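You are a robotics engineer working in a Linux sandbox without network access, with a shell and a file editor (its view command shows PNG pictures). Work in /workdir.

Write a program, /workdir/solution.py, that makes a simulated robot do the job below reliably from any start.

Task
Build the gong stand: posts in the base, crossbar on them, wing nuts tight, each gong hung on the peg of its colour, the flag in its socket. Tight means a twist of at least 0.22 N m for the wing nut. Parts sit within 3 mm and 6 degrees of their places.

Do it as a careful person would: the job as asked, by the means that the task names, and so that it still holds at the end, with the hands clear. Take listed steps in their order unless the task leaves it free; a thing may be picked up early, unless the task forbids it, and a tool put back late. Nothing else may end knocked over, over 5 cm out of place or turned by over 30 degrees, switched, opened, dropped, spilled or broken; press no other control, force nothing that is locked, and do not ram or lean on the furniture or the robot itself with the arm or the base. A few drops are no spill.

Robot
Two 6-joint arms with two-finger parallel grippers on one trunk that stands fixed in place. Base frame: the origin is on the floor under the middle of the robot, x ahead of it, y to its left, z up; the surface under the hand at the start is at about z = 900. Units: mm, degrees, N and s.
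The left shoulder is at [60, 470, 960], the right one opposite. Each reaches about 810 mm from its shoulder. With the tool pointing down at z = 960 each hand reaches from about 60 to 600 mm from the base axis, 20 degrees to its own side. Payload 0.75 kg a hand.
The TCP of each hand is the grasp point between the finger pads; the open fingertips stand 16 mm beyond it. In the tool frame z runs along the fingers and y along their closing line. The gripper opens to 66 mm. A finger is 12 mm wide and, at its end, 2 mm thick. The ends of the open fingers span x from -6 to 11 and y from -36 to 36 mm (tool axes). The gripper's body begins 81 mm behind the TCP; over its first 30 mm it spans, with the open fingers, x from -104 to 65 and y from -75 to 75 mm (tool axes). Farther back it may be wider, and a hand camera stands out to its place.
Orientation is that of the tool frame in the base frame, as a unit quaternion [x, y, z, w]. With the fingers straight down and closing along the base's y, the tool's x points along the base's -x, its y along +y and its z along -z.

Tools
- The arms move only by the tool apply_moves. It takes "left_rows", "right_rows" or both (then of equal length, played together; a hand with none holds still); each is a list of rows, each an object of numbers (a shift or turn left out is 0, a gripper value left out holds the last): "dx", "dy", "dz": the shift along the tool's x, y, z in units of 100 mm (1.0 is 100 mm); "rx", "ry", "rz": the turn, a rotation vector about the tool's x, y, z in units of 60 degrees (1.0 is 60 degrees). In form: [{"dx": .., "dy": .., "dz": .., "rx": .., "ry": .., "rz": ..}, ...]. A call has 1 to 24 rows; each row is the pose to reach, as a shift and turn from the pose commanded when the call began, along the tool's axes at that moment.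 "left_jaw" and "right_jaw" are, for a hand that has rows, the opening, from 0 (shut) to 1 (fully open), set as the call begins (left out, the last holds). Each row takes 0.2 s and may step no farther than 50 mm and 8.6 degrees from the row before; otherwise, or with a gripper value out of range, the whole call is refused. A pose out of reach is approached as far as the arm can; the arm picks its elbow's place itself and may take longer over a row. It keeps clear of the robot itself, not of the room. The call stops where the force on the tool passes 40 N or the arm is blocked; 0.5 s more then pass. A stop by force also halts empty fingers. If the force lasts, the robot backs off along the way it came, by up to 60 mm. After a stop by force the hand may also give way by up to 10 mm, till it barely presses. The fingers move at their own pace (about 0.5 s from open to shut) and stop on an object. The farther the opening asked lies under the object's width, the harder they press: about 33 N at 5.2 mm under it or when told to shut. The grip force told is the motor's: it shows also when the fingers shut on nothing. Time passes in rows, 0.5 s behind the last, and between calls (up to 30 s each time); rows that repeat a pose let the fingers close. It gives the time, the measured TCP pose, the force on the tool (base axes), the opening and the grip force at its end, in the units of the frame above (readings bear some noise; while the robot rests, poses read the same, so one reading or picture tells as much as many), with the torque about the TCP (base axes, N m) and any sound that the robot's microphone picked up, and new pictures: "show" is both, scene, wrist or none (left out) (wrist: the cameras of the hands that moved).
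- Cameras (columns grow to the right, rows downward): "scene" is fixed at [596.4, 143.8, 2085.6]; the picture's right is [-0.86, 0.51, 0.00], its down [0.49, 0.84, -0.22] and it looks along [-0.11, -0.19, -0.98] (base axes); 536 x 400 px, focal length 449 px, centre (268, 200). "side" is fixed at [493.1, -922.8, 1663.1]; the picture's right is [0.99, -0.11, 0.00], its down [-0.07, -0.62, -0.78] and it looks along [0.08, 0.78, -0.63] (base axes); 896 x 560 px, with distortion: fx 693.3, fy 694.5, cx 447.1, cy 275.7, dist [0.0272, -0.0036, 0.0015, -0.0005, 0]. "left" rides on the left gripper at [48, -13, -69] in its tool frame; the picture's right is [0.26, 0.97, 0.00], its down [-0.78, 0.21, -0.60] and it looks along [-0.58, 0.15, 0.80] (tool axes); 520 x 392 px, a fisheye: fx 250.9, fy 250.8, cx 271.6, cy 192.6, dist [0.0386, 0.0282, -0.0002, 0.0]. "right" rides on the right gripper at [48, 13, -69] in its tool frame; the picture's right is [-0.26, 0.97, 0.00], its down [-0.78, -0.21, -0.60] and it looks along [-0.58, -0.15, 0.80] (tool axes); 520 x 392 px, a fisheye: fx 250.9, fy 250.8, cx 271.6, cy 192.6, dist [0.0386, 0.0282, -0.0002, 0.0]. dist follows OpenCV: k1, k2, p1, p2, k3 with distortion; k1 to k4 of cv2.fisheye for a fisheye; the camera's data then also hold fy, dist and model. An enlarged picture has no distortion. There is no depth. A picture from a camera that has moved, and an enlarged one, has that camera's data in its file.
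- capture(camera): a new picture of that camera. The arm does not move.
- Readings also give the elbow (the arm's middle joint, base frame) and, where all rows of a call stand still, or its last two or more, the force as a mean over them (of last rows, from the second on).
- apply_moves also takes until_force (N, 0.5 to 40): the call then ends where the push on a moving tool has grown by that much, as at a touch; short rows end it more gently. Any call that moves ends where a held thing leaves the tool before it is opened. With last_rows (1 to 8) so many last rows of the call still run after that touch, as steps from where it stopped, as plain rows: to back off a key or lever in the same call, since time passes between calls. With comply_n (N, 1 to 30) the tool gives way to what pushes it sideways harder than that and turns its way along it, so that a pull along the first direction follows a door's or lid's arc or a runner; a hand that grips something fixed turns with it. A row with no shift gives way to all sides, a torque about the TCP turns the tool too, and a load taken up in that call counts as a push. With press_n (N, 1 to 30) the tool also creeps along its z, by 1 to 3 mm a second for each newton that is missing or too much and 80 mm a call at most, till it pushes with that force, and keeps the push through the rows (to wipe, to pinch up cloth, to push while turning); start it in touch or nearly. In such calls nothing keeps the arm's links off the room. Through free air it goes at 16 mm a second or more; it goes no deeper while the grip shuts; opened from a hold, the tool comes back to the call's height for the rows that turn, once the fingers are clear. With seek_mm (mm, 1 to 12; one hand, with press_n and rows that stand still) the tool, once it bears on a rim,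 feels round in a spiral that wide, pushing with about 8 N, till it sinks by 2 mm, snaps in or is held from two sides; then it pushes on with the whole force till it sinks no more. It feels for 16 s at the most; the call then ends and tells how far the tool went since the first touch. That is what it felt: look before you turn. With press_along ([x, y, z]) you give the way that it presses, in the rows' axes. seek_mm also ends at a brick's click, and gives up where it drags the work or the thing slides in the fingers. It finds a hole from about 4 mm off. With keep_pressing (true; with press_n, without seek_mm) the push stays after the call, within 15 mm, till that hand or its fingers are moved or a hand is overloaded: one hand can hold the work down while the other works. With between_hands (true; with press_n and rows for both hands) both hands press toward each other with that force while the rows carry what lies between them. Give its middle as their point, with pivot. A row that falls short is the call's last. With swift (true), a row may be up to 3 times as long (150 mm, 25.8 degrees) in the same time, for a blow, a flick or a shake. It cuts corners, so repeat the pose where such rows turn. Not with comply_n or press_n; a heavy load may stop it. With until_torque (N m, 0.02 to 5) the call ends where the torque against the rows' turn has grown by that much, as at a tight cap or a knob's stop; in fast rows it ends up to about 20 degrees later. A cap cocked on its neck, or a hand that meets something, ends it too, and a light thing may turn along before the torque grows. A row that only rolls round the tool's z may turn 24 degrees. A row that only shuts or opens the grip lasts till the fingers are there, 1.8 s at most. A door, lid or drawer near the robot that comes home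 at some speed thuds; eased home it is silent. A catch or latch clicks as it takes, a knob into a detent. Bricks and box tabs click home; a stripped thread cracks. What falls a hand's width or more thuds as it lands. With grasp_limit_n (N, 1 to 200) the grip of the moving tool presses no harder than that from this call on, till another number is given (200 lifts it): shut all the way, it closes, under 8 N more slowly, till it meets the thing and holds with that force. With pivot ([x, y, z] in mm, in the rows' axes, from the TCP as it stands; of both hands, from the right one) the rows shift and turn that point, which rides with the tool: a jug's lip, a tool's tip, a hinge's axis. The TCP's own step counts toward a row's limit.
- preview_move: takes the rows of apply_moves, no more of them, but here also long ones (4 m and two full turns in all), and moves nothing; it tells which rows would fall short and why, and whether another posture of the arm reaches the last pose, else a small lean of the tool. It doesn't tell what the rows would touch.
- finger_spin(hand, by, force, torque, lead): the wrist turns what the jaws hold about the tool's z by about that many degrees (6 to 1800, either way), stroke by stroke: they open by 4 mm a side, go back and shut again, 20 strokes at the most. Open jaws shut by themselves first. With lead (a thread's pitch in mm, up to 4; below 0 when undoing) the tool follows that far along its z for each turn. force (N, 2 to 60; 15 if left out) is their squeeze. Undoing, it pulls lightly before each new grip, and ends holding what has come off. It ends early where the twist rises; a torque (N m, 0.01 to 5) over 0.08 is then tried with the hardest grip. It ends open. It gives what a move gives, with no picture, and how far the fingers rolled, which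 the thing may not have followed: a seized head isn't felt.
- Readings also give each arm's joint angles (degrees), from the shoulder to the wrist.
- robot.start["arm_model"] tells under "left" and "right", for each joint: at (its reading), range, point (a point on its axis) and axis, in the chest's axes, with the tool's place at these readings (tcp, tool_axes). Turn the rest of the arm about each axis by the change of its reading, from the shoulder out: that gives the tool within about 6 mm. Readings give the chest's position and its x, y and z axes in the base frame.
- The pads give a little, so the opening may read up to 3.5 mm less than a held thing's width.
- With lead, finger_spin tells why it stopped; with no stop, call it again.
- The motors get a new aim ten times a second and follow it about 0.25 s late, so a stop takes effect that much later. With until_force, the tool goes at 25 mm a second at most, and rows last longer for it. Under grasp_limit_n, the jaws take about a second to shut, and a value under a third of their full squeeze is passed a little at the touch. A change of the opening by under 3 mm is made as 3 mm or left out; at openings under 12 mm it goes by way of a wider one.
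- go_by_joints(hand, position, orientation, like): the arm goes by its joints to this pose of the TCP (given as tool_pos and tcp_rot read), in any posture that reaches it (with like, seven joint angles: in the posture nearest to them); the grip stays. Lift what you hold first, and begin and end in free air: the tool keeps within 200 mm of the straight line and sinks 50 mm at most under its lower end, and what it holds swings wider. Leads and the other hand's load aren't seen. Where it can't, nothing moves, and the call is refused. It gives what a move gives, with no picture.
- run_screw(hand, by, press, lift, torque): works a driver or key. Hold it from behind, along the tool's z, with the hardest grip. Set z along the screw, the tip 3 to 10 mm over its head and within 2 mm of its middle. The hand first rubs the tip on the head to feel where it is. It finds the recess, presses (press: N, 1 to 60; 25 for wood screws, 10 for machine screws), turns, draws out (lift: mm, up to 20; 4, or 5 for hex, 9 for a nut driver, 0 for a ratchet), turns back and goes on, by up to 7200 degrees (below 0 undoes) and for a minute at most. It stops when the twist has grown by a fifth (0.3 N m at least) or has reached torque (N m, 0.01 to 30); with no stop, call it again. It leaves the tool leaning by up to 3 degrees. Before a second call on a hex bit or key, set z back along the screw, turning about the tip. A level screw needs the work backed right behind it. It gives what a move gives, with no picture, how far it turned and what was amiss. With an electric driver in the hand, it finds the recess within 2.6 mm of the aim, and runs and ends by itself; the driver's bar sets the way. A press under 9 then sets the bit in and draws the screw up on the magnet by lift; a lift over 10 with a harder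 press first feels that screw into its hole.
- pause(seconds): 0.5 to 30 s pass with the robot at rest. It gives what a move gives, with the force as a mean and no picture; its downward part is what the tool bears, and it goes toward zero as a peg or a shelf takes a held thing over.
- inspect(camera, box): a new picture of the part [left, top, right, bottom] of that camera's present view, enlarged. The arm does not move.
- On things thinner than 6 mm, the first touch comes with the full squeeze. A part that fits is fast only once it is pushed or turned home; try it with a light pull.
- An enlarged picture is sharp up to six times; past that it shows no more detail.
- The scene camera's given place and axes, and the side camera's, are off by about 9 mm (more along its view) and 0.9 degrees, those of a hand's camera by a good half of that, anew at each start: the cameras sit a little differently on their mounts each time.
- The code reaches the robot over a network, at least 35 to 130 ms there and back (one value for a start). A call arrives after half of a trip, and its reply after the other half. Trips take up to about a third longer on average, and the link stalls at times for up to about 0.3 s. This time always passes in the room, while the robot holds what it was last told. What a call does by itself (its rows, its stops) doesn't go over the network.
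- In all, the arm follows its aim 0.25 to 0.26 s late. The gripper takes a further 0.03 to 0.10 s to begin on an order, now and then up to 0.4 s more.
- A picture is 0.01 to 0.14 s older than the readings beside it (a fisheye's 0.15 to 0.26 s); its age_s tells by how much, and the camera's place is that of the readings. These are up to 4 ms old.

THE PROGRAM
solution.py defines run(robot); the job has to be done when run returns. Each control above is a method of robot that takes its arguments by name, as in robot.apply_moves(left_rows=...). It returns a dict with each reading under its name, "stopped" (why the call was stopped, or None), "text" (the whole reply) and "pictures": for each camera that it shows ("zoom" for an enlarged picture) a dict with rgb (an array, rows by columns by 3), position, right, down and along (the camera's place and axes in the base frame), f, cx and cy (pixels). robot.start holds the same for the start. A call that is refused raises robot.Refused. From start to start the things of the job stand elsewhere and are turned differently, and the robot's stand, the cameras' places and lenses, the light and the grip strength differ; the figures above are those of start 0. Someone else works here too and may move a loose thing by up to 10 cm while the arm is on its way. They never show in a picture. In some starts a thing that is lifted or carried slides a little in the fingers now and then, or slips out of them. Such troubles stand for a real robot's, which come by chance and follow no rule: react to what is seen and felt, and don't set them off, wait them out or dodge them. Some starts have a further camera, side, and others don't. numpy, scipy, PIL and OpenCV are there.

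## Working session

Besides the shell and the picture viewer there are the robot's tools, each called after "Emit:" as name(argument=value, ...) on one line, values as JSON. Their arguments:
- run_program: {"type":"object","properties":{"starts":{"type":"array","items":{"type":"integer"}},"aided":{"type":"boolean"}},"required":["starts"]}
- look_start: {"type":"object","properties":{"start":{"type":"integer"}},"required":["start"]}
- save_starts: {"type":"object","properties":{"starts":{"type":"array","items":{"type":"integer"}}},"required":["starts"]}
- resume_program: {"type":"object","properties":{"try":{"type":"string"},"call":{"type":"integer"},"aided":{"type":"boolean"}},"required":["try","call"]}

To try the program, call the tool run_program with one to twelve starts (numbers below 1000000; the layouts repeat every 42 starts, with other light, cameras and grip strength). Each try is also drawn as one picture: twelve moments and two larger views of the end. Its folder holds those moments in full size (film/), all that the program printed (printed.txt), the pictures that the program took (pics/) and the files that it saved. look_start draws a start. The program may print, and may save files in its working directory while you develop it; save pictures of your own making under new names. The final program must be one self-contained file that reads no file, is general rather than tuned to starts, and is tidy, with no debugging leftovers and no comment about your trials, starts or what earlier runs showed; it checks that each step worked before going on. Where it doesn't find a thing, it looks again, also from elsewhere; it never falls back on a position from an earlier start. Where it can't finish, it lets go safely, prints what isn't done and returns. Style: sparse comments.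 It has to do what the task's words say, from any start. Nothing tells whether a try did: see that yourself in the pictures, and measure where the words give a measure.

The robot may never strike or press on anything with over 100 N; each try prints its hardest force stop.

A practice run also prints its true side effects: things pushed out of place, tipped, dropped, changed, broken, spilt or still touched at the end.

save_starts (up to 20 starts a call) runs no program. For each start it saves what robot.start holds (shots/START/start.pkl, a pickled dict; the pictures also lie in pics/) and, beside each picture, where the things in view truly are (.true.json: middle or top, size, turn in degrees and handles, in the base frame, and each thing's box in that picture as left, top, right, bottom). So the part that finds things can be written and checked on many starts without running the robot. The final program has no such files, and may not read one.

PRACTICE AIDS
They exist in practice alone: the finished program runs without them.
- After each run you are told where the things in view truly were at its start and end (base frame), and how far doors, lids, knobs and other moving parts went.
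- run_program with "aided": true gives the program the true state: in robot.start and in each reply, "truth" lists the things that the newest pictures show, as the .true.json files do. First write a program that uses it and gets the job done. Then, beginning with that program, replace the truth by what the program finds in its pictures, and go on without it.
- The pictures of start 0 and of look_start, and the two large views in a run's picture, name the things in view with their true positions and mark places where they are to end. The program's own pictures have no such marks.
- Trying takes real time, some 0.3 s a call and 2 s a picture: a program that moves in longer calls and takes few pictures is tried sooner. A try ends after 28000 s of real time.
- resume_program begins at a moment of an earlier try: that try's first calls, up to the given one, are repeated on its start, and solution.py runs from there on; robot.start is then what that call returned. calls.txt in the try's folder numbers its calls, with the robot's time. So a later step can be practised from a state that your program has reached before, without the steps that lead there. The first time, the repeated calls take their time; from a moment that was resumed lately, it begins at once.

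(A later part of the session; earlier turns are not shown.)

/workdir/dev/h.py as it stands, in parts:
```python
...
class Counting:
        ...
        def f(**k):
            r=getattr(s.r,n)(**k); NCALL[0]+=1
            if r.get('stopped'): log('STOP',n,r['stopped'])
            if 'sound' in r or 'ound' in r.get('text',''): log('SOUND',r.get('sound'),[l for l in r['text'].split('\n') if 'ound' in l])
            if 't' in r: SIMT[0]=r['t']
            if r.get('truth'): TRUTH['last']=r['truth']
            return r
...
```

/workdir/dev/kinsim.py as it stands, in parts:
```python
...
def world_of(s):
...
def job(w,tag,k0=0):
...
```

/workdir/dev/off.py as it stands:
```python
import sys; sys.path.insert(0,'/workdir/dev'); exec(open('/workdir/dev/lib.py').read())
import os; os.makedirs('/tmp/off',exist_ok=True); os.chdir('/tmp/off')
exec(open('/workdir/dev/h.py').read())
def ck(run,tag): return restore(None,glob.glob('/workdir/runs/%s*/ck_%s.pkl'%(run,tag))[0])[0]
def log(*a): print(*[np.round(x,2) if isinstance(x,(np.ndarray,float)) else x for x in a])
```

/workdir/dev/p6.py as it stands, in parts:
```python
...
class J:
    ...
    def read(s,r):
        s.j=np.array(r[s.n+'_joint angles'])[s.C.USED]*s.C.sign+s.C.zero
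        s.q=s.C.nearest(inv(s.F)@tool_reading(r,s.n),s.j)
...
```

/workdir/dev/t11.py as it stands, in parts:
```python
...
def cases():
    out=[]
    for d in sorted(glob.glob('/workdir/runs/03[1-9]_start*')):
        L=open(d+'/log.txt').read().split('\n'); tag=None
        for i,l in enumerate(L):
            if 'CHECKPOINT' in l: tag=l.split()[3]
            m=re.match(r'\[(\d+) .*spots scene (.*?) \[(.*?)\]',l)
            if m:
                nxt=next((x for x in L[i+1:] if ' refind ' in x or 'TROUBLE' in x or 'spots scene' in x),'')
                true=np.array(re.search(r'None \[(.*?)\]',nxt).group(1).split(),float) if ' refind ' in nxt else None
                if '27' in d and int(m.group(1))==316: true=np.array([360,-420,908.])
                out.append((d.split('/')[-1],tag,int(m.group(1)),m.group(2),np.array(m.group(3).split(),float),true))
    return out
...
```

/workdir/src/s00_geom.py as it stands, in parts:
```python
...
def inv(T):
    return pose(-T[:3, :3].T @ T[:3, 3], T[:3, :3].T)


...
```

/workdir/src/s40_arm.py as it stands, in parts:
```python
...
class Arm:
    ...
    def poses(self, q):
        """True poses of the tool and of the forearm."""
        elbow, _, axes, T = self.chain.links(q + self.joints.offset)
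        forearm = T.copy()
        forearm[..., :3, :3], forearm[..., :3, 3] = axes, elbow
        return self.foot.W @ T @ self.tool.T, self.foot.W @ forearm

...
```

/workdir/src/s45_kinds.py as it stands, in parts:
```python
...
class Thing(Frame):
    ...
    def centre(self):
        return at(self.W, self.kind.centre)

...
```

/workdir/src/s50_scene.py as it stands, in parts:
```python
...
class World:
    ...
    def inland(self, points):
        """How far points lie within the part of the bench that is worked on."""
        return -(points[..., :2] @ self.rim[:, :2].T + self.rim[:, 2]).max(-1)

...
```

```bash
cd /workdir; cat dev/h.py; sed -n 170,190p runs/032_start23/moves.txt | cut -c1-260
```

```text
# ---- dev harness
import resource, pickle, io, time, sys, glob, traceback
np.set_printoptions(precision=2,suppress=True,linewidth=200)
T0=time.time(); LOGF=[]
def log(*a):
    LOGF.append('[%d %.0f/%.0f] '%(NCALL[0],SIMT[0],time.time()-T0)+' '.join(str(np.round(x,2)) if isinstance(x,(np.ndarray,float)) else str(x) for x in a))
    open('log.txt','a').write(LOGF[-1]+'\n')
NCALL=[0]; SIMT=[0]; TRUTH={}
class Counting:
    def __init__(s,r): s.r=r; s.start=r.start; s.Refused=r.Refused
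    def __getattr__(s,n):
        def f(**k):
            r=getattr(s.r,n)(**k); NCALL[0]+=1
            if r.get('stopped'): log('STOP',n,r['stopped'])
            if 'sound' in r or 'ound' in r.get('text',''): log('SOUND',r.get('sound'),[l for l in r['text'].split('\n') if 'ound' in l])
            if 't' in r: SIMT[0]=r['t']
            if r.get('truth'): TRUTH['last']=r['truth']
            return r
        return f
NPIC=[0]
def _note(self,view,camera,thing,placed,others,fit):
    NPIC[0]+=1; name=getattr(thing,'name','fingers').replace(' ','_')
    im=view.rgb[:,:,::-1].astype(np.uint8)
    for d,col in((np.zeros(6),(0,0,255)),(fit.d,(0,255,0))):
        for p in fit.outline(view,d).uv[::1 if col[1] else 2]: cv2.circle(im,tuple(int(x*16) for x in p),10,col,-1,cv2.LINE_AA,4)
    ids={id(t.kind.shape):i for i,t in enumerate(self.things)}; ids.update({id(FINGERS[1]):'f1',id(FINGERS[-1]):'f-1',id(HAND_SHAPE):'h',id(FOREARM_SHAPE):'a',id(OWN_HAND_SHAPE):'o'})
    pickle.dump(dict(call=NCALL[0],camera=camera,name=name,T=view.T,focal=view.focal,centre=view.centre,dist=view.dist,placed=[(ids[id(a)],b) for a,b in placed],others=[(ids[id(a)],b) for a,b in others],cov=fit.root@fit.root.T,pivot=fit.pivot,d=fit.d,q=fit.quality,sup=fit.support,sum=int(view.rgb.sum())),open('fits.pkl','ab'))
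    cv2.putText(im,'%.2f'%fit.quality,(4,30),0,.5,(0,255,255),1)
    cv2.imwrite('f%04d_%s_%s.jpg'%(NCALL[0],camera,name),im,[1,75])
    log('  fit',camera,name,'q %.2f sup %d'%(fit.quality,fit.support),fit.d.round(1),'sd',np.sqrt(np.diag(fit.root@fit.root.T)).round(1))
World.note=_note
class _P(pickle.Pickler):
    def persistent_id(s,o):
        if isinstance(o,Counting): return ('robot',)
        if isinstance(o,Kind): return ('kind',s.kinds[id(o)])
        if isinstance(o,type) and globals().get(o.__name__) is o and o.__module__==World.__module__: return ('cls',o.__name__)
    def reducer_override(s,o):
        if type(o).__module__==World.__module__ and not isinstance(o,(type,tuple)) and hasattr(o,'__dict__') and not callable(o):
            return object.__new__,(type(o),),o.__dict__
        if isinstance(o,(Grip,Hold,Place,Step)): return type(o),tuple(o)
        return NotImplemented
def checkpoint(w,tag,extra=None):
    f=open('ck_%s.pkl'%tag,'wb'); p=_P(f); p.kinds={id(t.kind):i for i,t in enumerate(w.things)}
    for v in w.whole.values(): v.maps={}
    p.dump((w,NCALL[0],extra)); f.close(); log('CHECKPOINT',tag,'call',NCALL[0],'rss',resource.getrusage(0).ru_maxrss//1000)
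def restore(robot,path):
    class Rb: start=pickle.load(open('/workdir/shots/0/start.pkl','rb'))
    kinds=[t.kind for t in World(Rb).things]
    class U(pickle.Unpickler):
        def persistent_load(s,i): return robot if i[0]=='robot' else kinds[i[1]] if i[0]=='kind' else globals()[i[1]]
    w,NCALL[0],extra=U(open(path,'rb')).load(); return w,extra
GONG_SLOT=dict(white=(0,-38),yellow=(58,38),orange=(-58,38),red=(-58,-38),green=(0,38),blue=(58,-38))
def from_truth(w,T):
    g=lambda n:[t for t in T if t['name']==n]
    def put(th,t,z=900,sg=(2,2,.1,.05,.05,1.5)):
        R=rot(Z,t['yaw']); c=np.array(t['centre'])-R@th.kind.centre; c[2]=z
        th.put(pose(c,R),sg); th.found=True
    b=dict(g('gong stand base')[0]); b['yaw']=b['yaw']%180-180; put(w.base,b); put(w.bar,g('crossbar')[0])
    ps=g('square post'); fl=g('wind flag')[0]; ps.sort(key=lambda t:-norm(np.subtract(t['centre'],fl['centre'])))
    put(w.post_holder,ps[1])
    t=g('white gong')[0]; put(w.gong_holder,dict(yaw=t['yaw'],centre=t['centre']+rot(Z,t['yaw'])@(0,38,0)))
    for p,x in zip(w.posts,(-50,0)): p.put(w.post_holder.W@pose((x,0,5)),(.5,.5,.2,.7,.7,1.5),w.post_holder); p.found=True
    w.flag.put(w.post_holder.W@pose((50,0,4.7)),(.4,.4,.3,2,2,4),w.post_holder); w.flag.found=True
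    for c,th in w.gongs.items(): th.put(w.gong_holder.W@pose((*GONG_SLOT[c],5)),(.5,.3,.2,1,.3,.7),w.gong_holder); th.found=True
    for n,t in zip(w.nuts,g('wing nut')):
        W=pose((*t['centre'][:2],908.5),rot(Z,t['yaw'])@rot(X,90))@pose((0,0,-11.5)); n.put(W,(2,.1,2,1,3,6)); n.found=True
    w.front=w.bar.centre[0]-30
def guarded(f):
    def run(robot):
        try: f(Counting(robot))
        except Exception: log(traceback.format_exc()); print(traceback.format_exc()[-900:])
        print('calls',NCALL[0],'real %.0f'%(time.time()-T0))
    return run
def snap(w,tag,points,cam='side',margin=30):
    p=w.robot.start['pictures'].get(cam) if 'pictures' in w.robot.start else None
    v=w.whole[cam]; uv=v.pixels(np.reshape(points,(-1,3))); c=uv.mean(0); h=np.ptp(uv,axis=0).max()/2+margin*v.scale(np.reshape(points,(-1,3))[0])
    b=np.clip([c[0]-h*1.6,c[1]-h,c[0]+h*1.6,c[1]+h],0,[v.width,v.height]*2)
    r=w.robot.inspect(camera=cam,box=b.tolist()); cv2.imwrite('s%04d_%s.jpg'%(NCALL[0],tag),r['pictures']['zoom']['rgb'][:,:,::-1])
def tr(name):
    return [(t['centre'],t['yaw']) for t in TRUTH.get('last',[]) if name in t['name']]
_send=Arm.send
def _send2(self,aims,jaw=None,**how):
    r=_send(self,aims,jaw,**how)
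    open('moves.txt','a').write(' '.join(map(str,[NCALL[0],self.side,*self.aim.round(3),*self.q.round(3),*self.wrench,*self.way.round(2),*self.bias.round(3),self.width]))+'\n')
    return r
Arm.send=_send2

def _report(self,t):
    tb=traceback.extract_tb(t.__traceback__); log('TROUBLE',type(t).__name__,t,'<'.join(f.name for f in tb[:0:-1] if f.name!='g'), '' if isinstance(t,Trouble) else 'BUG '+''.join(traceback.format_tb(t.__traceback__)[-3:]))
World.report=_report
def _wrap(name,owner=None):
    f=getattr(owner,name) if owner else globals()[name]
    def g(*a,**k):
        t=time.time(); r=f(*a,**k)
        if name=='plan': log('plan %.1fs'%(time.time()-t),a[1].name,*[(h.arm.name,round(float(h.cost),1),h.grip.T[:3,2].round(1),h.grip.T[:3,3].round()) for h in r or ()])
        elif owner is Seat: log('seat',name,a[1:] if name=='hover' else '',a[0].misses().ravel().round(1),a[0].arm.wrench[:3],'doubt %.1f'%max(a[0].doubts(),key=COST)[0])
        elif name=='pull_tight': log(name,*r,a[0].width,a[0].wrench)
        elif name=='close_on': log('closed',a[0].name,a[1].name,a[0].width,a[2].width)
        else: log(name,'%.1fs'%(time.time()-t),*[getattr(x,'name','') for x in a],r,*[x.centre.round() for x in a if isinstance(x,Thing)])
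        return r
    setattr(owner,name,g) if owner else globals().__setitem__(name,g)
for _n in ('plan','close_on','pass_to','put_down','shed','pull_tight','refind','draw_near','locate','calibrate','second_look','is_at','look_over'): _wrap(_n)
_rake=rake
def rake(w,t):
    log('RAKE',t.name,t.centre.round()); _rake(w,t)
for _n in ('hover','touched','release','watch','probe'): _wrap(_n,Seat)

_tv=top_view
def top_view(w,c):
    v=_tv(w,c); cv2.imwrite('top%04d.jpg'%NCALL[0],v.rgb[:,:,::-1]); pickle.dump(dict(rgb=v.rgb,f=v.focal[0],position=v.T[:3,3],cx=v.centre[0]+.5,cy=v.centre[1]+.5,right=X,down=-Y,along=-Z),open('top%04d.pkl'%NCALL[0],'wb')); return v

_attempt=attempt; STAGES=[]; NATT=[0]; CKTAG=['']
def attempt(w,step,trouble,afresh):
    k=[s for st in STAGES for s in st].index(step) if STAGES else -1
    if trouble is None and w.robot: checkpoint(w,CKTAG[0]+str(k),ORDER)
    log('STEP',k,step.name); return _attempt(w,step,trouble,afresh)
_stages=stages_of; ORDER=[]
def stages_of(w):
    st=_stages(w)
    if not ORDER: ORDER[:]=[w.things.index(s.thing) for s in st[2]]
    elif ORDER!=[w.things.index(s.thing) for s in st[2]]:
        n=[w.things[i] for i in ORDER]; P=functools.partial
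        st[2]=[s._replace(thing=a,do=P(start_nut,w,a,p)) for s,a,p in zip(st[2],n,w.posts)]; st[3]=[s._replace(thing=a,do=P(tighten,w,a,p)) for s,a,p in zip(st[3],n,w.posts)]
    STAGES[:]=st
    log(*[(th.name,th.centre[:2].round().tolist()) for th in w.things],w.pegs); return st
DROPPED=collections.Counter(); DROPS={}; DR=np.random.default_rng(); _send3=Arm.send; DROPAT=[None]
def _send4(self,aims,jaw=None,**how):
    key=self.held and self.held.name.split()[-1]
    if key and DROPS.get(key,0)>DROPPED[id(self.held)] and jaw is None and not self.world.other(self).held and len(aims)>4 and DR.random()<(.55 if len(aims)>11 else .22):
        DROPPED[id(self.held)]+=1; n=DR.integers(1,len(aims)); _send3(self,aims[:n],**how); log('FORCED DROP',self.held.name,self.held.centre.round())
        held,self.held=self.held,None; _send3(self,[self.aim]*3,self.width+5); _send3(self,[self.aim]*3,0); self.held=held; aims=[self.aim]
    return _send3(self,aims,jaw,**how)
Arm.send=_send4
_find=Survey.find
def _find2(s,thing,last=None):
    t=time.time(); r=_find(s,thing,last); log('find',s.camera,thing.name,r,thing.centre.round(),thing.W[2,:3].round(1),'%.0fs'%(time.time()-t)); return r
Survey.find=_find2
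def summary(): print('troubles',list(collections.Counter(l.split('TROUBLE ')[1][:44] for l in LOGF if 'TROUBLE' in l).items())[:6],'sim',SIMT[0])

_bp=best_pose; WORLD=[None]
def best_pose(clues,table):
    t=time.time(); q,W=_bp(clues,table); ims=[]
    for c in clues:
        v=c.whole; k=300/max(v.width,v.height); im=cv2.resize(v.rgb,None,fx=k,fy=k,interpolation=cv2.INTER_CUBIC)[:,:,::-1].copy()
        for p in Outline(v,[(c.kind.shape,W)],c.screens,c.spot).uv: cv2.circle(im,tuple(int(x*16) for x in (p+.5)*k),10,(0,255,0),-1,cv2.LINE_AA,4)
        ims.append(cv2.copyMakeBorder(im[:300,:300],0,300-min(len(im),300),0,300-min(im.shape[1],300),0))
    im=np.hstack(ims); cv2.putText(im,'%.2f'%q,(4,20),0,.6,(0,255,255),2); cv2.imwrite('h%04d.jpg'%NCALL[0],im)
    if WORLD[0]:
        w=WORLD[0]; ids={id(t.kind.shape):i for i,t in enumerate(w.things)}; ids.update({id(FINGERS[1]):'f1',id(FINGERS[-1]):'f-1',id(HAND_SHAPE):'h',id(FOREARM_SHAPE):'a',id(OWN_HAND_SHAPE):'o'})
        pickle.dump([dict(rgb=c.whole.rgb.copy(),T=c.whole.T,focal=c.whole.focal,centre=c.whole.centre,spot=c.spot,kind=ids[id(c.kind.shape)],screens=[(ids[id(a)],b) for a,b in c.screens],q=q,W=W) for c in clues],open('h%04d.pkl'%NCALL[0],'wb'))
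    log('HUNT %.2f %.0fs'%(q,time.time()-t),clues[0].spot.round(),at(W,clues[0].kind.centre).round(),W[2,:3].round(1)); return q,W
_spots=Survey.clues
def _spots2(s,thing,last,tried):
    r=_spots(s,thing,last,tried); WORLD[0]=s.world; log('spots',s.camera,thing.name,last.round(),[x.spot.round().tolist() for x in r[:4]]); return r
Survey.clues=_spots2
```

```bash
cd /workdir; cat src/s35_world.py; cat src/s70_join.py
```

```text
# ---------------------------------------------------------------- what is known of the world

def carry(T, pivot):
    """Turns a twist in T's own axes into one in the world's axes about the pivot."""
    R = T[:3, :3]
    return np.block([[R, np.radians(skew(T[:3, 3] - pivot) @ R)], [0 * R, R]])


class Beliefs:
    """A Kalman filter over the errors of all frames: cameras, arms and things."""

    def __init__(self):
        self.frames, self.cov = [], np.zeros((0, 0))

    def saved(self):
        return self.cov.copy(), [dict(vars(frame_)) for frame_ in self.frames]

    def restore(self, saved):
        self.cov = saved[0].copy()
        for frame_, state in zip(self.frames, saved[1]):
            vars(frame_).update(state)

    def effect(self, a, b, pivot):
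        return a.effect(pivot) - (b.effect(pivot) if b else 0)

    def spread(self, a, b, pivot):
        H = self.effect(a, b, pivot)
        return H @ self.cov @ H.T

    def doubt(self, a, b, pivot, ignore=0 * Z):
        """The largest spread of a point of a against b, and its way; one way may be left out."""
        across = np.eye(3) - np.outer(ignore, ignore)
        sizes, axes = np.linalg.eigh(across @ self.spread(a, b, pivot)[:3, :3] @ across)
        return float(np.sqrt(sizes[-1])), axes[:, -1]

    def learn(self, a, b, pivot, rows, values, noise, gate=np.inf):
        """Takes in that rows times a's twist against b equals the values, unless that is too much of a surprise."""
        H = rows @ self.effect(a, b, pivot)
        link = self.cov @ H.T
        weigh = np.linalg.inv(H @ link + noise)
        if values @ weigh @ values > gate:
            return False
        self.cov = self.cov - link @ weigh @ link.T
        self.cov = (self.cov + self.cov.T) / 2
        errors = link @ weigh @ values
        for frame_ in self.frames:
            frame_.nudge(errors[frame_.slot])
        return True

    def tell(self, a, b, W, sigmas, gate=np.inf):
        """Takes in that a lies at W against b, to within sigmas along and about W's axes."""
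        rows = np.linalg.inv(carry(W, W[:3, 3]))
        return self.learn(a, b, W[:3, 3], rows, rows @ untwist(W @ inv(a.W), W[:3, 3]), np.diag(np.square(sigmas)), gate)


class Frame:
    def __init__(self, beliefs, T, sigmas, parent=None):
        self.beliefs, self.T, self.parent = beliefs, T, parent
        self.slot = slice(len(beliefs.cov), len(beliefs.cov) + 6)
        beliefs.cov = np.pad(beliefs.cov, (0, 6))
        beliefs.cov[self.slot, self.slot] = np.diag(np.square(sigmas))
        beliefs.frames.append(self)

    @property
    def W(self):
        return self.parent.W @ self.T if self.parent else self.T

    def own_effect(self, pivot):
        return carry(self.W, pivot)

    def effect(self, pivot):
        H = self.parent.effect(pivot) if self.parent else np.zeros((6, len(self.beliefs.cov)))
        H[:, self.slot] += self.own_effect(pivot)
        return H

    def nudge(self, d):
        self.T = self.T @ twist(d, 0 * Z)

    def fade(self, keep):
        self.beliefs.cov[self.slot] *= keep
        self.beliefs.cov[:, self.slot] *= keep

    def loosen(self, sigmas, about=None):
        """Adds doubt along and about the axes of a world pose, or the frame's own."""
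        about = self.W if about is None else about
        A = np.linalg.solve(carry(self.W, about[:3, 3]), carry(about, about[:3, 3]))
        self.beliefs.cov[self.slot, self.slot] += (A * np.square(sigmas)) @ A.T

    def attach(self, parent):
        W, A = self.W, np.eye(len(self.beliefs.cov))
        A[self.slot] = np.linalg.solve(carry(W, W[:3, 3]), self.beliefs.effect(self, parent, W[:3, 3]))
        self.beliefs.cov = A @ self.beliefs.cov @ A.T
        self.parent, self.T = parent, inv(parent.W) @ W if parent else W

    def put(self, W, sigmas, parent=None, about=None):
        self.parent, self.T = parent, inv(parent.W) @ W if parent else W
        self.fade(0)
        self.loosen(sigmas, about)

    def rides_on(self, other):
        return self is other or (self.parent is not None and self.parent.rides_on(other))


class Marker:
    """A pose that is fixed on a frame."""

    def __init__(self, on, T):
        self.W, self.effect = on.W @ T, on.effect


class Joints(Frame):
    """The pose that the joint readings give, with the errors of their zeros."""

    def __init__(self, beliefs, chain, parent):
        super().__init__(beliefs, np.eye(4), (1, 1, 1, 2.5, 2.5, 2.5), parent)
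        self.chain, self.read, self.offset = chain, np.zeros(6), np.zeros(6)

    def own_effect(self, pivot):
        return carry(self.W, pivot) @ self.chain.jacobian(self.read + self.offset)

    def nudge(self, d):
        self.offset = self.offset + d
        self.T = self.chain.tool(self.read + self.offset)
# ---------------------------------------------------------------- putting a held thing into its seat

def headroom(thing):
    return 15 + thing.kind.size / 15


class Seat:
    """The place of a held thing. It goes in against the way out, and at the entry each tip meets its target's rim."""

    def __init__(self, hold, goal, out, entry, tips, parent, sinks=0.0, within=4.0):
        self.arm, self.thing, self.world = hold.arm, hold.arm.held, hold.arm.world
        self.goal, self.way, self.entry = goal, goal()[:3, :3].T @ out, entry
        self.targets, self.tips = list(tips), np.array(list(tips.values()), float)
        self.eyes, self.posture, self.tried = [], hold.q, []
        self.thing.place = Place(parent, inv(parent.W) @ shifted(goal(), -sinks * Z), self.tips, within)

    @property
    def out(self):
        return self.goal()[:3, :3] @ self.way

    @property
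    def mouths(self):
        return at(self.goal(), self.tips) + self.entry * self.out

    def tool(self, height, aside=0.0):
        return shifted(self.goal(), height * self.out + aside) @ inv(self.thing.W) @ self.arm.W

    def misses(self):
        return at(self.thing.W, self.tips) - at(self.goal(), self.tips)

    def height(self):
        return (self.misses() @ self.out).max()

    def doubts(self):
        return [self.world.beliefs.doubt(self.thing, target, mouth, self.out)
                for target, mouth in zip(self.targets, self.mouths)]

    def watch(self):
        """Brings the other hand's camera to a side from which it adds the most."""
        arm, helper = self.arm, self.world.other(self.arm)
        mouth = min(self.mouths, key=lambda p: norm(p - helper.stand[:3, 3]))
        blind = max(self.doubts(), key=COST)[1] if self.tried else unit(arm.camera.W[:3, 3] - mouth)
        later = [self.tool(self.entry), self.tool(0), backed(self.tool(0), 50)]
        keep_off = [b for W in later for b in arm.boxes(arm.nearest(W, arm.q), arm.width + PLAY)]
        keep_off += placed_boxes(self.thing.kind.boxes, self.goal())

        def cost_of(ways, _):
            stale = sum(np.maximum(ways @ way - .9, 0) for way in self.tried)
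            return 8 * (ways @ blind) ** 2 + 12 * (ways @ self.out - .3) ** 2 + 40 * stale

        self.eyes = [arm.name] + ["scene"] * (len(self.tips) > 1)
        try:
            go(helper, vantage(helper, mouth + box_points(*3 * [(-12, 0, 12)]), (150, 340), cost_of, keep_off))
            self.eyes.append(helper.name)
            self.tried.append(unit(helper.camera.W[:3, 3] - mouth))
        except NoWay:
            park(helper)
            self.eyes = [arm.name, "scene"]

    def look(self, size=24):
        world = self.world
        for target, mouth, tip in zip(self.targets, self.mouths, self.tips):
            points = np.r_[mouth + box_points(*3 * [(-size, size)]), [at(self.thing.W, tip)]]
            things = [world.bar] * (world.bar.mounted and target in world.posts) + [target, self.thing]
            seen = [world.look(eye, things, points, 3)[-2:] for eye in self.eyes]
            for thing, verdicts in zip((target, self.thing), zip(*seen)):
                if False in verdicts and True not in verdicts and not world.sight(thing, self.eyes):
                    raise Slipped(self.arm) if thing is self.arm.held else Lost(thing)

    def hover(self, height, within=.5, aside=0.0):
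        low = self.entry + 2 - (self.misses() @ self.out).min()
        if height > self.entry and low > 4:
            self.arm.line(shifted(self.arm.W, (low + 2) * self.out), 6, touching=True)
        W = self.tool(height, aside)
        self.arm.line(W, 8)
        self.arm.settle(W, within, at(inv(self.arm.W) @ self.thing.W, self.tips.mean(0)), self.out)

    def feel_round(self, height, radius):
        side = frame(self.out, (1, 1, 1))[:, 0]
        ring = [self.tool(height, radius * rot(self.out, a) @ side) for a in range(0, 361, 45)]
        self.arm.play(self.arm.path_through(ring + 2 * [self.tool(height)]), touching=True)

    def touched(self):
        self.world.jostle()
        self.thing.loosen((.3, .05, .3, .5, 1, .5), self.arm.W @ pose((4.5, 0, 10)))
        self.look()

    def enter(self, depth=9):
        """Lines up at the rim by sight and goes in; where it bears on the rim, it feels round."""
        arm = self.arm
        go(arm, arm.nearest(self.tool(self.entry + headroom(self.thing)), self.posture))
        check_held(arm)
        self.watch()
        self.look()
        self.hover(self.entry + 6, 1.5)
        self.look()
        for attempt in range(6):
            if attempt == 3 or attempt < 2 and max(self.doubts(), key=COST)[0] > 1.1:
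                self.hover(self.entry + 6, 1.5)
                self.watch()
                self.look()
            self.hover(self.entry + 2.5)
            arm.line(self.tool(self.entry - depth), 5, touching=True)
            if attempt:
                self.feel_round(self.entry - depth, 1 + attempt * .7)
            self.touched()
            if self.height() < self.entry - 3.5:
                return
        self.hover(self.entry + headroom(self.thing), 3)
        raise Trouble("the %s doesn't go in" % self.thing.name)

    def push_home(self):
        for attempt in range(3):
            for height in (0, -3, -7, -12):
                if self.height() > .6 or not height:
                    self.arm.line(self.tool(height), 6, touching=True)
            if attempt:
                self.feel_round(-8, 2 * attempt)
            self.touched()
            if self.height() < 2:
                self.arm.line(self.tool(self.height()), touching=True)
                return
        self.arm.line(self.tool(self.entry + 15), 6, touching=True)
        raise Trouble("the %s sticks" % self.thing.name)

    def probe(self):
        """Makes sure by feel that the seat bears the thing."""
        self.arm.line(self.tool(-7), 5, touching=True)
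        if self.height() < -3.5:
            self.arm.line(self.tool(self.entry + 20), 6, touching=True)
            self.world.base.loosen((5, 5, 0, 0, 0, 1))
            self.arm.tool.loosen((3, 3, 3, .5, .5, .5))
            raise Lost(self.targets[0])
        self.arm.line(self.tool(self.height()), touching=True)

    def release(self, sigmas):
        """Lets go, and checks that the thing stays in its place."""
        thing = self.thing
        let_go(self.arm)
        thing.attach(thing.place.parent)
        self.world.jostle()
        thing.loosen(sigmas, thing.W @ pose(self.tips.mean(0)))
        self.look(45)
        thing.mounted = thing.in_place()
        if not thing.mounted:
            raise Trouble("the %s didn't stay in its place" % thing.name)


def fetch(world, thing, target, places, out, entry, tip=(0, 0, 0), suits=lambda W: 0, **how):
    """Takes a thing to one of its places on the target; gives the seat."""
    goals = [target.W @ place for place in places]
    hold = bring(world, thing, goals, (entry + headroom(thing)) * out, 35 * (out if thing.parent is target else Z), suits)
    place = next(place for place, goal in zip(places, goals) if goal is hold.W)
    return Seat(hold, lambda: target.W @ place, out, entry, {target: tip}, target, **how)


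def turned(point, step):
    return [pose(point, rot(Z, a)) for a in range(0, 360, step)]


def set_post(world, post, x):
    seat = fetch(world, post, world.base, turned((x, 0, 8), 90), Z, 26)
    seat.enter()
    seat.push_home()
    seat.release((.5, .5, 1, 1, 1, 1))


def lay_bar(world):
    def goal():
        a, b = (at(post.W, SHOULDER * Z) for post in world.posts)
        across = np.cross(Z, b - a)
        return pose((a + b) / 2, frame(np.cross(b - a, across), across))

    hold = bring(world, world.bar, [goal()], (26 + headroom(world.bar)) * Z, 30 * Z)
    seat = Seat(hold, goal, Z, 26, {post: (x, 0, 0) for post, x in zip(world.posts, (-SPAN, SPAN))}, world.base)
    seat.enter()
    seat.push_home()
    seat.release((.5, .5, 1, 1, 1, 1))


def start_nut(world, nut, post):
    seat = fetch(world, nut, post, turned(132 * Z, 15), Z, 6, sinks=3, within=5.5)
    seat.enter(8)
    seat.probe()
    seat.release((.3, .3, 1, 1, 1, 3))


def hang_gong(world, colour):
    bar, gong, hole = world.bar, world.gongs[colour], GONG_WIDTH[colour] + 16
    seat = fetch(world, gong, bar, turned((world.pegs[colour], -25, 7 - hole), 180), -bar.W[:3, 1], 12, hole * Z, sinks=3.2)
    seat.enter(12)
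    seat.hover(0, .7, -3.2 * Z)
    seat.release((.5, 1, .5, 3, 3, 5))


def set_flag(world):
    bar = world.bar
    seat = fetch(world, world.flag, bar, turned(14 * Z, 30), Z, 13.5,
                 suits=lambda W: 60 * (angle(W[:3, 0], bar.W[:3, 0]) > 10))
    seat.enter()
    seat.push_home()
    seat.release((.5, .5, 1, 2, 2, 3))
```

```bash
cd /workdir/runs/032_start23; grep -n -E "^\[(1[6-9][0-9]) " log.txt | grep -v "  fit" | cut -c1-250 | head -30; awk '$1>=172 && $1<=188' moves.txt | cut -d' ' -f1-2,9-14,33 | head -20; grep -E "^ *(17[2-9]|18[0-6])\b" calls.txt | cut -c1-200
```

```text
188:[171 346/372] closed right crossbar 17.6 18
189:[172 347/373] FORCED DROP crossbar [378.   9. 917.]
191:[176 351/378] plan 0.1s crossbar ('right', 0.0, array([-0.2, -0. , -1. ]), array([13., -0., 28.])) ('left', 7.8, array([0., 1., 0.]), array([-29., -10.,   7.]))
192:[177 352/380] FORCED DROP crossbar [377.  12. 916.]
194:[184 364/396] STOP apply_moves stopped in row 8 (left hand): the force on the tool passed its limit at 51 N (the readings are from after the stop) (hand on the other arm); the commanded pose is now the measured one
195:[184 366/396] TROUBLE NoWay the left arm was held up: stopped in row 8 (left hand): the force on the tool passed its limit at 51 N (the readings are from after the stop) (hand on the other arm); the commanded pose is now the measured one follow<t
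196:[184 366/396] STEP 2 the crossbar on the posts
197:[184 366/396] plan 0.1s crossbar ('right', 0.0, array([-0.2,  0. , -1. ]), array([12., -0., 38.])) ('left', 6.8, array([0., 1., 0.]), array([-29., -10.,   7.]))
172 -1 53.055 54.064 40.156 4.257 78.547 138.574 17.6
173 -1 53.085 53.4 40.037 4.251 78.167 138.614 22.6
174 -1 53.138 53.394 39.989 4.242 78.216 138.671 17.6
175 -1 53.138 53.394 39.989 4.242 78.216 138.671 17.6
177 -1 53.13 53.335 39.928 5.043 78.145 138.559 17.6
178 -1 53.109 52.53 39.838 5.147 77.872 138.63 22.5
179 -1 53.145 52.451 39.939 5.002 77.63 138.673 15.5
180 -1 53.139 52.427 39.964 5.003 77.63 138.667 15.5
182 1 24.992 -14.169 96.343 0.525 94.893 0.092 25.2
184 1 -65.632 46.092 82.835 84.062 92.255 -43.386 25.2
172 347.4 s apply_moves
173 348.7 s apply_moves
174 350.1 s apply_moves
175 350.9 s apply_moves
176 351.0 s capture
177 352.4 s apply_moves
178 353.8 s apply_moves
179 355.2 s apply_moves
180 356.2 s apply_moves
181 356.5 s capture
182 358.2 s apply_moves
183 363.8 s apply_moves
184 365.9 s apply_moves
185 374.5 s apply_moves
186 379.9 s apply_moves
```

```bash
cd /workdir/runs; for d in 027_* 029_* 030_*; do grep -H -E "held thing left|TROUBLE Slipped" $d/log.txt 2>/dev/null | grep TROUBLE | sed 's/\/log.txt//' | cut -c1-170; done | head -30; echo; for d in 030_* 032_start28 032_start7; do echo $d $(grep -c "pass_to" $d/log.txt) $(grep "\] pass_to" $d/log.txt | awk '{print $6$7, $(NF-2),$(NF-1),$NF}' | tr -d '[]' | tr '\n' ';' | cut -c1-230); done
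```

```text
027_start5:[279 507/784] TROUBLE Slipped the wing nut slipped from the right hand send<_send2<play<line<pick<bring<fetch<start_nut
027_start5:[348 610/962] TROUBLE Slipped the wing nut slipped from the right hand send<_send2<play<line<hover<g<enter<start_nut
027_start7:[956 1571/2181] TROUBLE Slipped the green gong slipped from the left hand send<_send2<play<line<pick<bring<fetch<hang_gong
029_start15:[166 354/377] TROUBLE Slipped the crossbar slipped from the right hand send<_send2<_send4<play<travel<go<pass_to<bring<lay_bar<attempt<attempt 
029_start15:[706 1258/1368] TROUBLE Slipped the white gong slipped from the left hand send<_send2<_send4<play<line<pick<bring<fetch<hang_gong<attempt<attempt 
029_start15:[793 1387/1486] TROUBLE Slipped the red gong slipped from the left hand send<_send2<_send4<play<travel<go<enter<hang_gong<attempt<attempt 
029_start16:[757 1287/1418] TROUBLE Slipped the white gong slipped from the left hand send<_send2<_send4<play<line<pick<bring<fetch<hang_gong<attempt<attempt 
029_start19:[926 1646/1758] TROUBLE Slipped the green gong slipped from the right hand send<_send2<_send4<play<line<settle<hover<enter<hang_gong<attempt<attempt 
029_start19:[927 1647/1760] TROUBLE Slipped the green gong slipped from the right hand send<_send2<_send4<play<travel<go<shed<attempt<attempt 
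029_start19:[964 1706/1813] TROUBLE Slipped the green gong slipped from the right hand send<_send2<_send4<play<travel<go<enter<hang_gong<attempt<attempt 
029_start9:[75 209/218] TROUBLE Slipped the post slipped from the right hand send<_send2<_send4<play<travel<go<enter<set_post<attempt<attempt 
030_start12:[651 1193/1471] TROUBLE Slipped the blue gong slipped from the right hand review<send<_send2<_send4<play<follow<travel<go<enter<hang_gong<attempt<attempt 
030_start12:[756 1394/1713] TROUBLE Slipped the white gong slipped from the left hand review<send<_send2<_send4<play<line<pick<bring<fetch<hang_gong<attempt<attempt 
030_start12:[947 1681/2017] TROUBLE Slipped the orange gong slipped from the left hand review<send<_send2<_send4<play<follow<travel<go<enter<hang_gong<attempt<attempt 
030_start16:[371 665/817] TROUBLE Slipped the wing nut slipped from the left hand review<send<_send2<_send4<play<follow<travel<go<enter<start_nut<attempt<attempt 
030_start16:[969 1622/1877] TROUBLE Slipped the yellow gong slipped from the left hand review<send<_send2<_send4<play<line<pick<bring<fetch<hang_gong<attempt<attempt 

030_start12 1 bluegong 372. -113. 979.;
030_start15 3 crossbarNone 355. 54. 1079.;bluegong 367. 115. 982.;greengong 340. -76. 1009.;
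030_start16 2 postNone 450. 23. 1001.;crossbarNone 409. -62. 1049.;
030_start17 6 crossbarNone 418. -50. 1039.;bluegong 406. -11. 1080.;redgong 417. -104. 1008.;yellowgong 468. -10. 1105.;greengong 436. -23. 1080.;orangegong 405. -110. 1006.;
030_start18 3 crossbarNone 396. -4. 1022.;bluegong 370. 80. 1065.;greengong 358. 3. 983.;
030_start20 0
030_start8 3 bluegong 341. 78. 1005.;redgong 318. 24. 1005.;greengong 321. 34. 1036.;
030_start9 4 crossbarNone 416. -106. 1047.;bluegong 400. 120. 1006.;redgong 411. -141. 987.;greengong 418. -15. 1031.;
032_start28 2 bluegong 314. -8. 1071.;greengong 314. -87. 1024.;
032_start7 3 postNone 486. 21. 990.;crossbarNone 458. -75. 1039.;bluegong 477. -41. 1068.;
```

```bash
cd /workdir; cat src/s45_kinds.py; cat dev/kinsim.py | head -80
```

```text
# ---------------------------------------------------------------- kinds of things and their grips

Grip = collections.namedtuple("Grip", "T width cost yields skims", defaults=(0.0, 5.0, False))
PLAY = 12


def grips_about(point, closing, ahead, width, leans, cost=0.0, depth=11.0, yields=5.0):
    """Tool poses that pinch a point, from the way ahead leaned about the closing line."""
    grips = []
    for lean, flip in itertools.product(leans, (1, -1)):
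        R = frame(rot(closing, lean) @ ahead, flip * closing)
        grips.append(Grip(pose(point - R @ (4.5, 0, depth), R), width, cost, yields))
    return grips


def skimming_grips(point, closing, down, width, beyond, cost):
    """Grips for a thing that lies flat: the fingertips go only so far beyond the point."""
    grips = []
    for lean in range(-45, 46, 15):
        corner = np.abs(rot(Z, lean)[0]) @ (2, 4.9, 0)
        grips += grips_about(point + (beyond - corner) * down, closing, down, width, [lean], cost + abs(lean) / 5, 14)
    return [grip._replace(skims=True) for grip in grips]


class Kind:
    """Its looks, its room, its grips and the ways it can rest, each as a turn about its x axis."""

    def __init__(self, shape, boxes, grips=(), rests=(0,), paint="odd", rolls=False, colours=("white",)):
        self.shape, self.boxes, self.paint, self.rolls, self.colours = shape, boxes, paint, rolls, colours
        self.points = skin(boxes, 6 if max(half.max() for _, half in boxes) < 80 else 10)
        self.cloud = Cloud(self.points, 0)
        self.centre = (self.points.min(0) + self.points.max(0)) / 2
        self.grips = [g for g in grips if hand_cloud(round(g.width + 6)).gaps(g.T, boxes)[0] > 0
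                      and hand_cloud(round(g.width + PLAY)).gaps(backed(g.T, 52), boxes)[0] > 13]
        self.size, self.volume = norm(np.ptp(self.points, axis=0)), sum(8e-6 * half.prod() for _, half in boxes)
        turned = [pose(-R @ self.centre, R) for R in turns(0, np.array(rests))]
        self.rests = [shifted(T, -Z * at(T, self.points)[:, 2].min()) for T in turned]

    def apart(self, points, W):
        """How far points lie outside the thing in a pose."""
        return np.min([box_distance(at(inv(W @ T), points), half) for T, half in self.boxes], 0).max()


def post_kind():
    grips = []
    for closing in (X, Y):
        for z, cost in ((45, 4), (65, 0), (85, 1), (102, 3)):
            grips += grips_about(z * Z, closing, -Z, 16, range(-135, 136, 15), cost, 9)
        for z, side in itertools.product((65, 90), (1, -1)):
            grips += skimming_grips(z * Z, closing, side * np.cross(Z, closing), 16, 6.5, 10)
    return Kind(post_shape(), [box((-8, 8), (-8, 8), (0, 112)), box((-3, 3), (-3, 3), (112, 138))], grips,
                (90, 0))


def bar_kind():
    boxes, grips = [box((-150, 150), (-9, 9), (0, 14)), box((-8, 8), (-8, 8), (14, 27.5))], []
    for x in PEGS:
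        boxes += [box((x - 6.5, x + 6.5), (-20, -9), (.5, 13.5)), box((x - 4, x + 4), (-35, -20), (3, 11))]
    for x in (8, -33.5, 47):
        grips += grips_about(np.array([x, 0, 7.5]), Y, -Z, 18, range(-40, 41, 10), abs(x) / 4, 12.5)
        grips += grips_about(np.array([x, 0, 5.8]), Y, -Z, 18, range(-20, 21, 10), abs(x) / 4 - 8, 12.5)
    for x in (-33.5, 19, 47):
        for ahead in (Y, -Y):
            grips += grips_about(np.array([x, 0, 7]), Z, ahead, 14, range(-45, 46, 15), abs(x) / 8, 10)
    return Kind(bar_shape(), boxes, grips, (0, -90))


def nut_kind():
    boxes = [box((-8.5, 8.5), (-8.5, 8.5), (0, 12)), box((-17.5, 17.5), (-2, 2), (6, 22.5))]
    grips = [grip for roll, depth in itertools.product((0, -12, 12, -24, 24), (10, 13)) for grip in
             grips_about(18 * Z, rot(Z, roll) @ X, -Z, 35, range(-150, 151, 15), abs(roll) + 4 * (depth - 10), depth)]
    for ahead, roll, skew_ in itertools.product((Y, -Y), (0, -18, 18), (0, -18, 18)):
        R, cost = rot(X, roll) @ rot(Y, skew_), 30 + abs(roll) + abs(skew_)
        grips += grips_about(11.5 * Z, R @ Z, R @ ahead, 23 + abs(skew_) / 3, range(-45, 46, 15), cost, 13.5, 19)
    for roll in (0, -20, 20):
        grips += grips_about(7 * Z, rot(Z, roll) @ Y, -Z, 17, range(-135, 136, 15), 12 + abs(roll), 12)
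    grips += skimming_grips(18 * Z, X, rot(X, 60) @ Z, 35, 2.8, 20)
    return Kind(nut_shape(), boxes, grips, (90, 0, 180, 120), rolls=True)


def gong_kind(colour):
    w = GONG_WIDTH[colour]
    top = w + 33
    boxes = [box((-w / 2, w / 2), (-2, 2), (0, w)), box((-10, 10), (-2, 2), (w, top))]
    across = [*range(-135, -44, 15), *range(45, 136, 15)]
    grips = (grips_about((top - 7) * Z, X, -Z, 20, range(-90, 91, 15), 0)
             + grips_about((w + 8) * Z, X, -Z, 20, across, 1)
             + grips_about((top - 12) * Z, X, -Z, 20, across, 30, 15)
             + grips_about(w / 2 * Z, X, -Z, w, across, 1))
    for down in (Y, -Y):
        grips += skimming_grips(.6 * w * Z, X, down, w, 1.1, 40) + skimming_grips((w + 9) * Z, X, down, 20, 1.1, 43)
    for z, cost in ((w / 2, 40), (w + 3, 43), (top - 6, 43)):
        grips += grips_about(z * Z, Y, -Z, 4, range(0, 360, 15), cost, 11, 3)
    return Kind(gong_shape(colour), boxes, grips, (90,), colours=(colour,))


def flag_kind():
    boxes = [box((-6, 6), (-6, 6), (0, 44)), box((-2, 2), (-2, 2), (44, 75)), box((2, 20), (-1, 1), (50, 75)),
             box((20, 36), (-1, 1), (56, 68))]
    grips = []
    for turn in range(0, 180, 15):
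        grips += grips_about(32 * Z, rot(Z, turn) @ X, -Z, 12, range(-105, 106, 15))
    for turn in (-9, 0, 9, 171, 180, 189):
        grips += skimming_grips(30 * Z, rot(Z, turn) @ X, rot(Z, turn) @ Y, 12, 4, 10)
    return Kind(flag_shape(), boxes, grips, (90, -90), rolls=True, colours=("white", "red"))


def base_kind():
    boxes = [box((-150, 150), (-40, 40), (0, 8))] + [box((x - 14, x + 14), (-14, 14), (8, 34)) for x in (-SPAN, SPAN)]
    return Kind(base_shape(), boxes, paint="dark")


def holder_kind(sx, sy, sz):
    return Kind(holder_shape(sx, sy, sz), [box((-sx / 2, sx / 2), (-sy / 2, sy / 2), (0, sz))], paint="wood")


Place = collections.namedtuple("Place", "parent T tips within")


class Thing(Frame):
    def __init__(self, beliefs, name, kind):
        super().__init__(beliefs, pose(R=rot(Z, -90)), 6 * [0])
        self.name, self.kind, self.found, self.mounted = name, kind, False, False
        self.home = self.place = None

    @property
    def centre(self):
        return at(self.W, self.kind.centre)

    @property
    def boxes(self):
        return placed_boxes(self.kind.boxes, self.W)

    def in_place(self):
        parent, T, tips, within = self.place
        return np.linalg.norm(at(self.W, tips) - at(parent.W @ T, tips), axis=1).max() < within
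# kinematic stand-in for the robot: tests planning and routing only
exec(open('/workdir/dev/off.py').read())
import numpy as np
EXPECT={}; STROKES=collections.Counter(); ROWS=[0]; NR=np.random.default_rng(1)
def _send(self,aims,jaw=None,**how):
    ROWS[0]+=len(aims)+2.5
    if jaw is not None: self.width=max(jaw,EXPECT.pop('w',0)) if jaw==0 else jaw
    self.aim=aims[-1]; self.joints.read=self.aim+(NR.normal(size=6)*.05 if jaw is None else 0); self.joints.nudge(0); self.wrench=np.zeros(6)
Arm.send=_send
Arm.lag=lambda s,q,w:np.zeros(6)
Arm.go_by_joints=lambda s,q:s.send([q])
_obs=World.observe; World.note=lambda *a:None
World.look=lambda s,c,things,*a,**k:[True]*len(things)
World.picture=lambda *a,**k:None
World.observe=lambda *a,**k:True
_co=close_on
def close_on(arm,thing,grip): EXPECT['w']=grip.width-.7; _co(arm,thing,grip)
_to=take_over
def take_over(arm,thing):
    _to(arm,thing); P=arm.W@pose((4.5,0,10)); d=NR.normal(size=6)*(.6,0,.6,.5,1.2,.5)
    thing.T=inv(arm.W)@P@twist(d,0*Z)@inv(P)@thing.W
def turn_fork(arm,fork,span):
    arm.play(arm.path_through([fork(a) for a in np.linspace(0,span,30)[1:]]),touching=True)
    STROKES[arm.name]+=1
    if STROKES[arm.name]%3==0:
        n=min(arm.world.nuts,key=lambda n:norm(n.centre-arm.W[:3,3])); n.T[2,3]=126.5; return span-40,True
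    return span,False
pull_tight=lambda arm,c:(10,.5)
_rel=Seat.release
def release(s,*a):
    s.thing.T=inv(s.arm.W)@shifted(s.goal(),-Z*3.2*('gong' in s.thing.name)); _rel(s,*a)
Seat.probe=lambda s:None
Seat.doubts=lambda s:[(0,X)]
Seat.release=release
def world_of(s):
    class Rb: start=start(s)
    w=World(Rb); T=truth(s); w.robot=None
    from_truth(w,T); w.pegs=dict(zip(COLOURS,PEGS))
    for t in w.things: t.fade(0); t.loosen(6*[.01])
    v=w.whole['scene']
    for t in 2*[w.base,w.bar,w.gong_holder,w.post_holder]:
        t.loosen((.5,.5,.1,.1,.1,.5)); _obs(w,v,'scene',t,least=.35)
    v.T=w.cameras['scene'].W
    World.picture=lambda *a,**k:v
    global top_view
    def tv(world,camera):
        (x0,x1),(y0,y1)=AREA; x,y=np.meshgrid(np.arange(x0,x1),np.arange(y1,y0,-1)); uv=v.pixels(np.dstack([x,y,np.full(x.shape,900.)])); eye=v.T[:3,3]
        return View(dict(rgb=np.clip(v.sample(uv),1,255)*v.inside(uv,0)[...,None],f=eye[2]-900,position=eye,cx=eye[0]-x0+.5,cy=y1-eye[1]+.5,right=X,down=-Y,along=-Z))
    top_view=tv; sv=Survey(w); w.rim=sv.outline()
    own=[t for t in w.things]
    w.clutter=[b for b in sv.clutter() if b[0][0,3]>w.base.centre[0]+30 and min(t.kind.cloud.gaps(t.W,[b])[0] for t in own)>8]
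    World.picture=lambda *a,**k:None
    clear_view(w)
    return w
LINES=[]
def log(*a): LINES.append(' '.join(str(np.round(x,2)) if isinstance(x,(np.ndarray,float)) else str(x) for x in a))
def job(w,tag,k0=0):
    if not hasattr(w,'first') or w.first is None: w.first=None; w.rim=np.r_[w.rim,[(1,0,-w.base.centre[0]-35)]]
    b0=w.base.W.copy(); out=[]; t0=time.time(); ROWS[0]=0; STROKES.clear()
    global TRIES; TRIES=3; ORDER.clear(); LINES.clear(); failed=False
    try: build(w,stages_of(w))
    except Exception as e: failed=True; checkpoint(w,'%s_fail'%tag); LINES.append('TROUBLE '+repr(e))
    for l in LINES:
        if l.startswith('STEP'): out.append(l.split()[1])
        for key,c in (('pass_to','h'),('put_down','r'),('draw_near','d'),('RAKE','k')):
            if l.startswith(key): out[-1]+=c
        if l.startswith('TROUBLE'): out[-1]+='['+l[16:230 if 'BUG' in l else 70]+']'
    if failed: out.append('FAIL')
    print(tag,' '.join(o for o in out if not o.isdigit()),'| cpu %.0f move %.0f base %.0f %.0f'%(time.time()-t0,ROWS[0]*.2,norm((w.base.W-b0)[:3,3]),angle(w.base.W[:3,0],b0[:3,0])),flush=True)
if __name__=='__main__':
    for s in sys.argv[1:]:
        job(ck(s,'0') if '_' in s else world_of(int(s)),s)
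```

```bash
cd /workdir; cp -r src src_bak_032; grep -n -A8 "def inland" src/s50_scene.py; grep -n -B1 -A22 "def nearest" src/s30_chain.py; cat dev/off.py
cat > dev/rk.py <<'E'
import sys
src=open('/workdir/dev/kinsim.py').read().split("if __name__")[0]
exec(src)
REC=[]
_s0=Arm.send
def _s1(self,aims,jaw=None,**how):
    if self.held and jaw is None:
        inside=inv(self.W)@self.held.W; P=(self.poses(np.array(aims))[0]@inside@np.r_[self.held.kind.centre,1])[:,:3]
        fr=[f.name for f in traceback.extract_stack()]
        w=self.world; rim=w.rim; w.rim=rim[:-1]; front=w.inland(P); w.rim=rim
        for p,i in zip(P,front): REC.append((self.held.name.split()[-1],'travel' in fr,p[2]-900,i,p[0]-w.base.centre[0]))
    return _s0(self,aims,jaw,**how)
Arm.send=_s1
for s in sys.argv[1:]:
    job(ck(s,'0') if '_' in s else world_of(int(s)),s)
for kind in ('post','crossbar','nut','gong','flag'):
    a=np.array([r[2:] for r in REC if r[0]==kind and r[1]]); 
    risk=1/(1+np.exp(-(.25*a[:,0]-a[:,1])/12)); back=1/(1+np.exp(-(a[:,2]-30)/12))
    print(kind,'rows',len(a),'h mean/max %.0f %.0f'%(a[:,0].mean(),a[:,0].max()),'inland min %.0f'%a[:,1].min(),'edge risk %.3f back %.3f'%(risk.mean(),back.mean()))
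E
```

```text
80:    def inland(self, points):
81-        """How far points lie within the part of the bench that is worked on."""
82-        return -(points[..., :2] @ self.rim[:, :2].T + self.rim[:, 2]).max(-1)
83-
84-    def jostle(self):
85-        """After a touch the stand may have shifted, and what isn't tight yet may have wobbled."""
86-        self.base.loosen((.4, .4, 0, 0, 0, .15))
87-        play = .2 if len(self.tight) == 2 else 1
88-        for post in self.posts:
68-
69:    def nearest(self, T, like):
70-        both = like + (self.solve(T)[0] - like + 180) % 360 - 180
71-        return both[np.abs(both - like).sum(1).argmin()]
import sys; sys.path.insert(0,'/workdir/dev'); exec(open('/workdir/dev/lib.py').read())
import os; os.makedirs('/tmp/off',exist_ok=True); os.chdir('/tmp/off')
exec(open('/workdir/dev/h.py').read())
def ck(run,tag): return restore(None,glob.glob('/workdir/runs/%s*/ck_%s.pkl'%(run,tag))[0])[0]
def log(*a): print(*[np.round(x,2) if isinstance(x,(np.ndarray,float)) else x for x in a])
```

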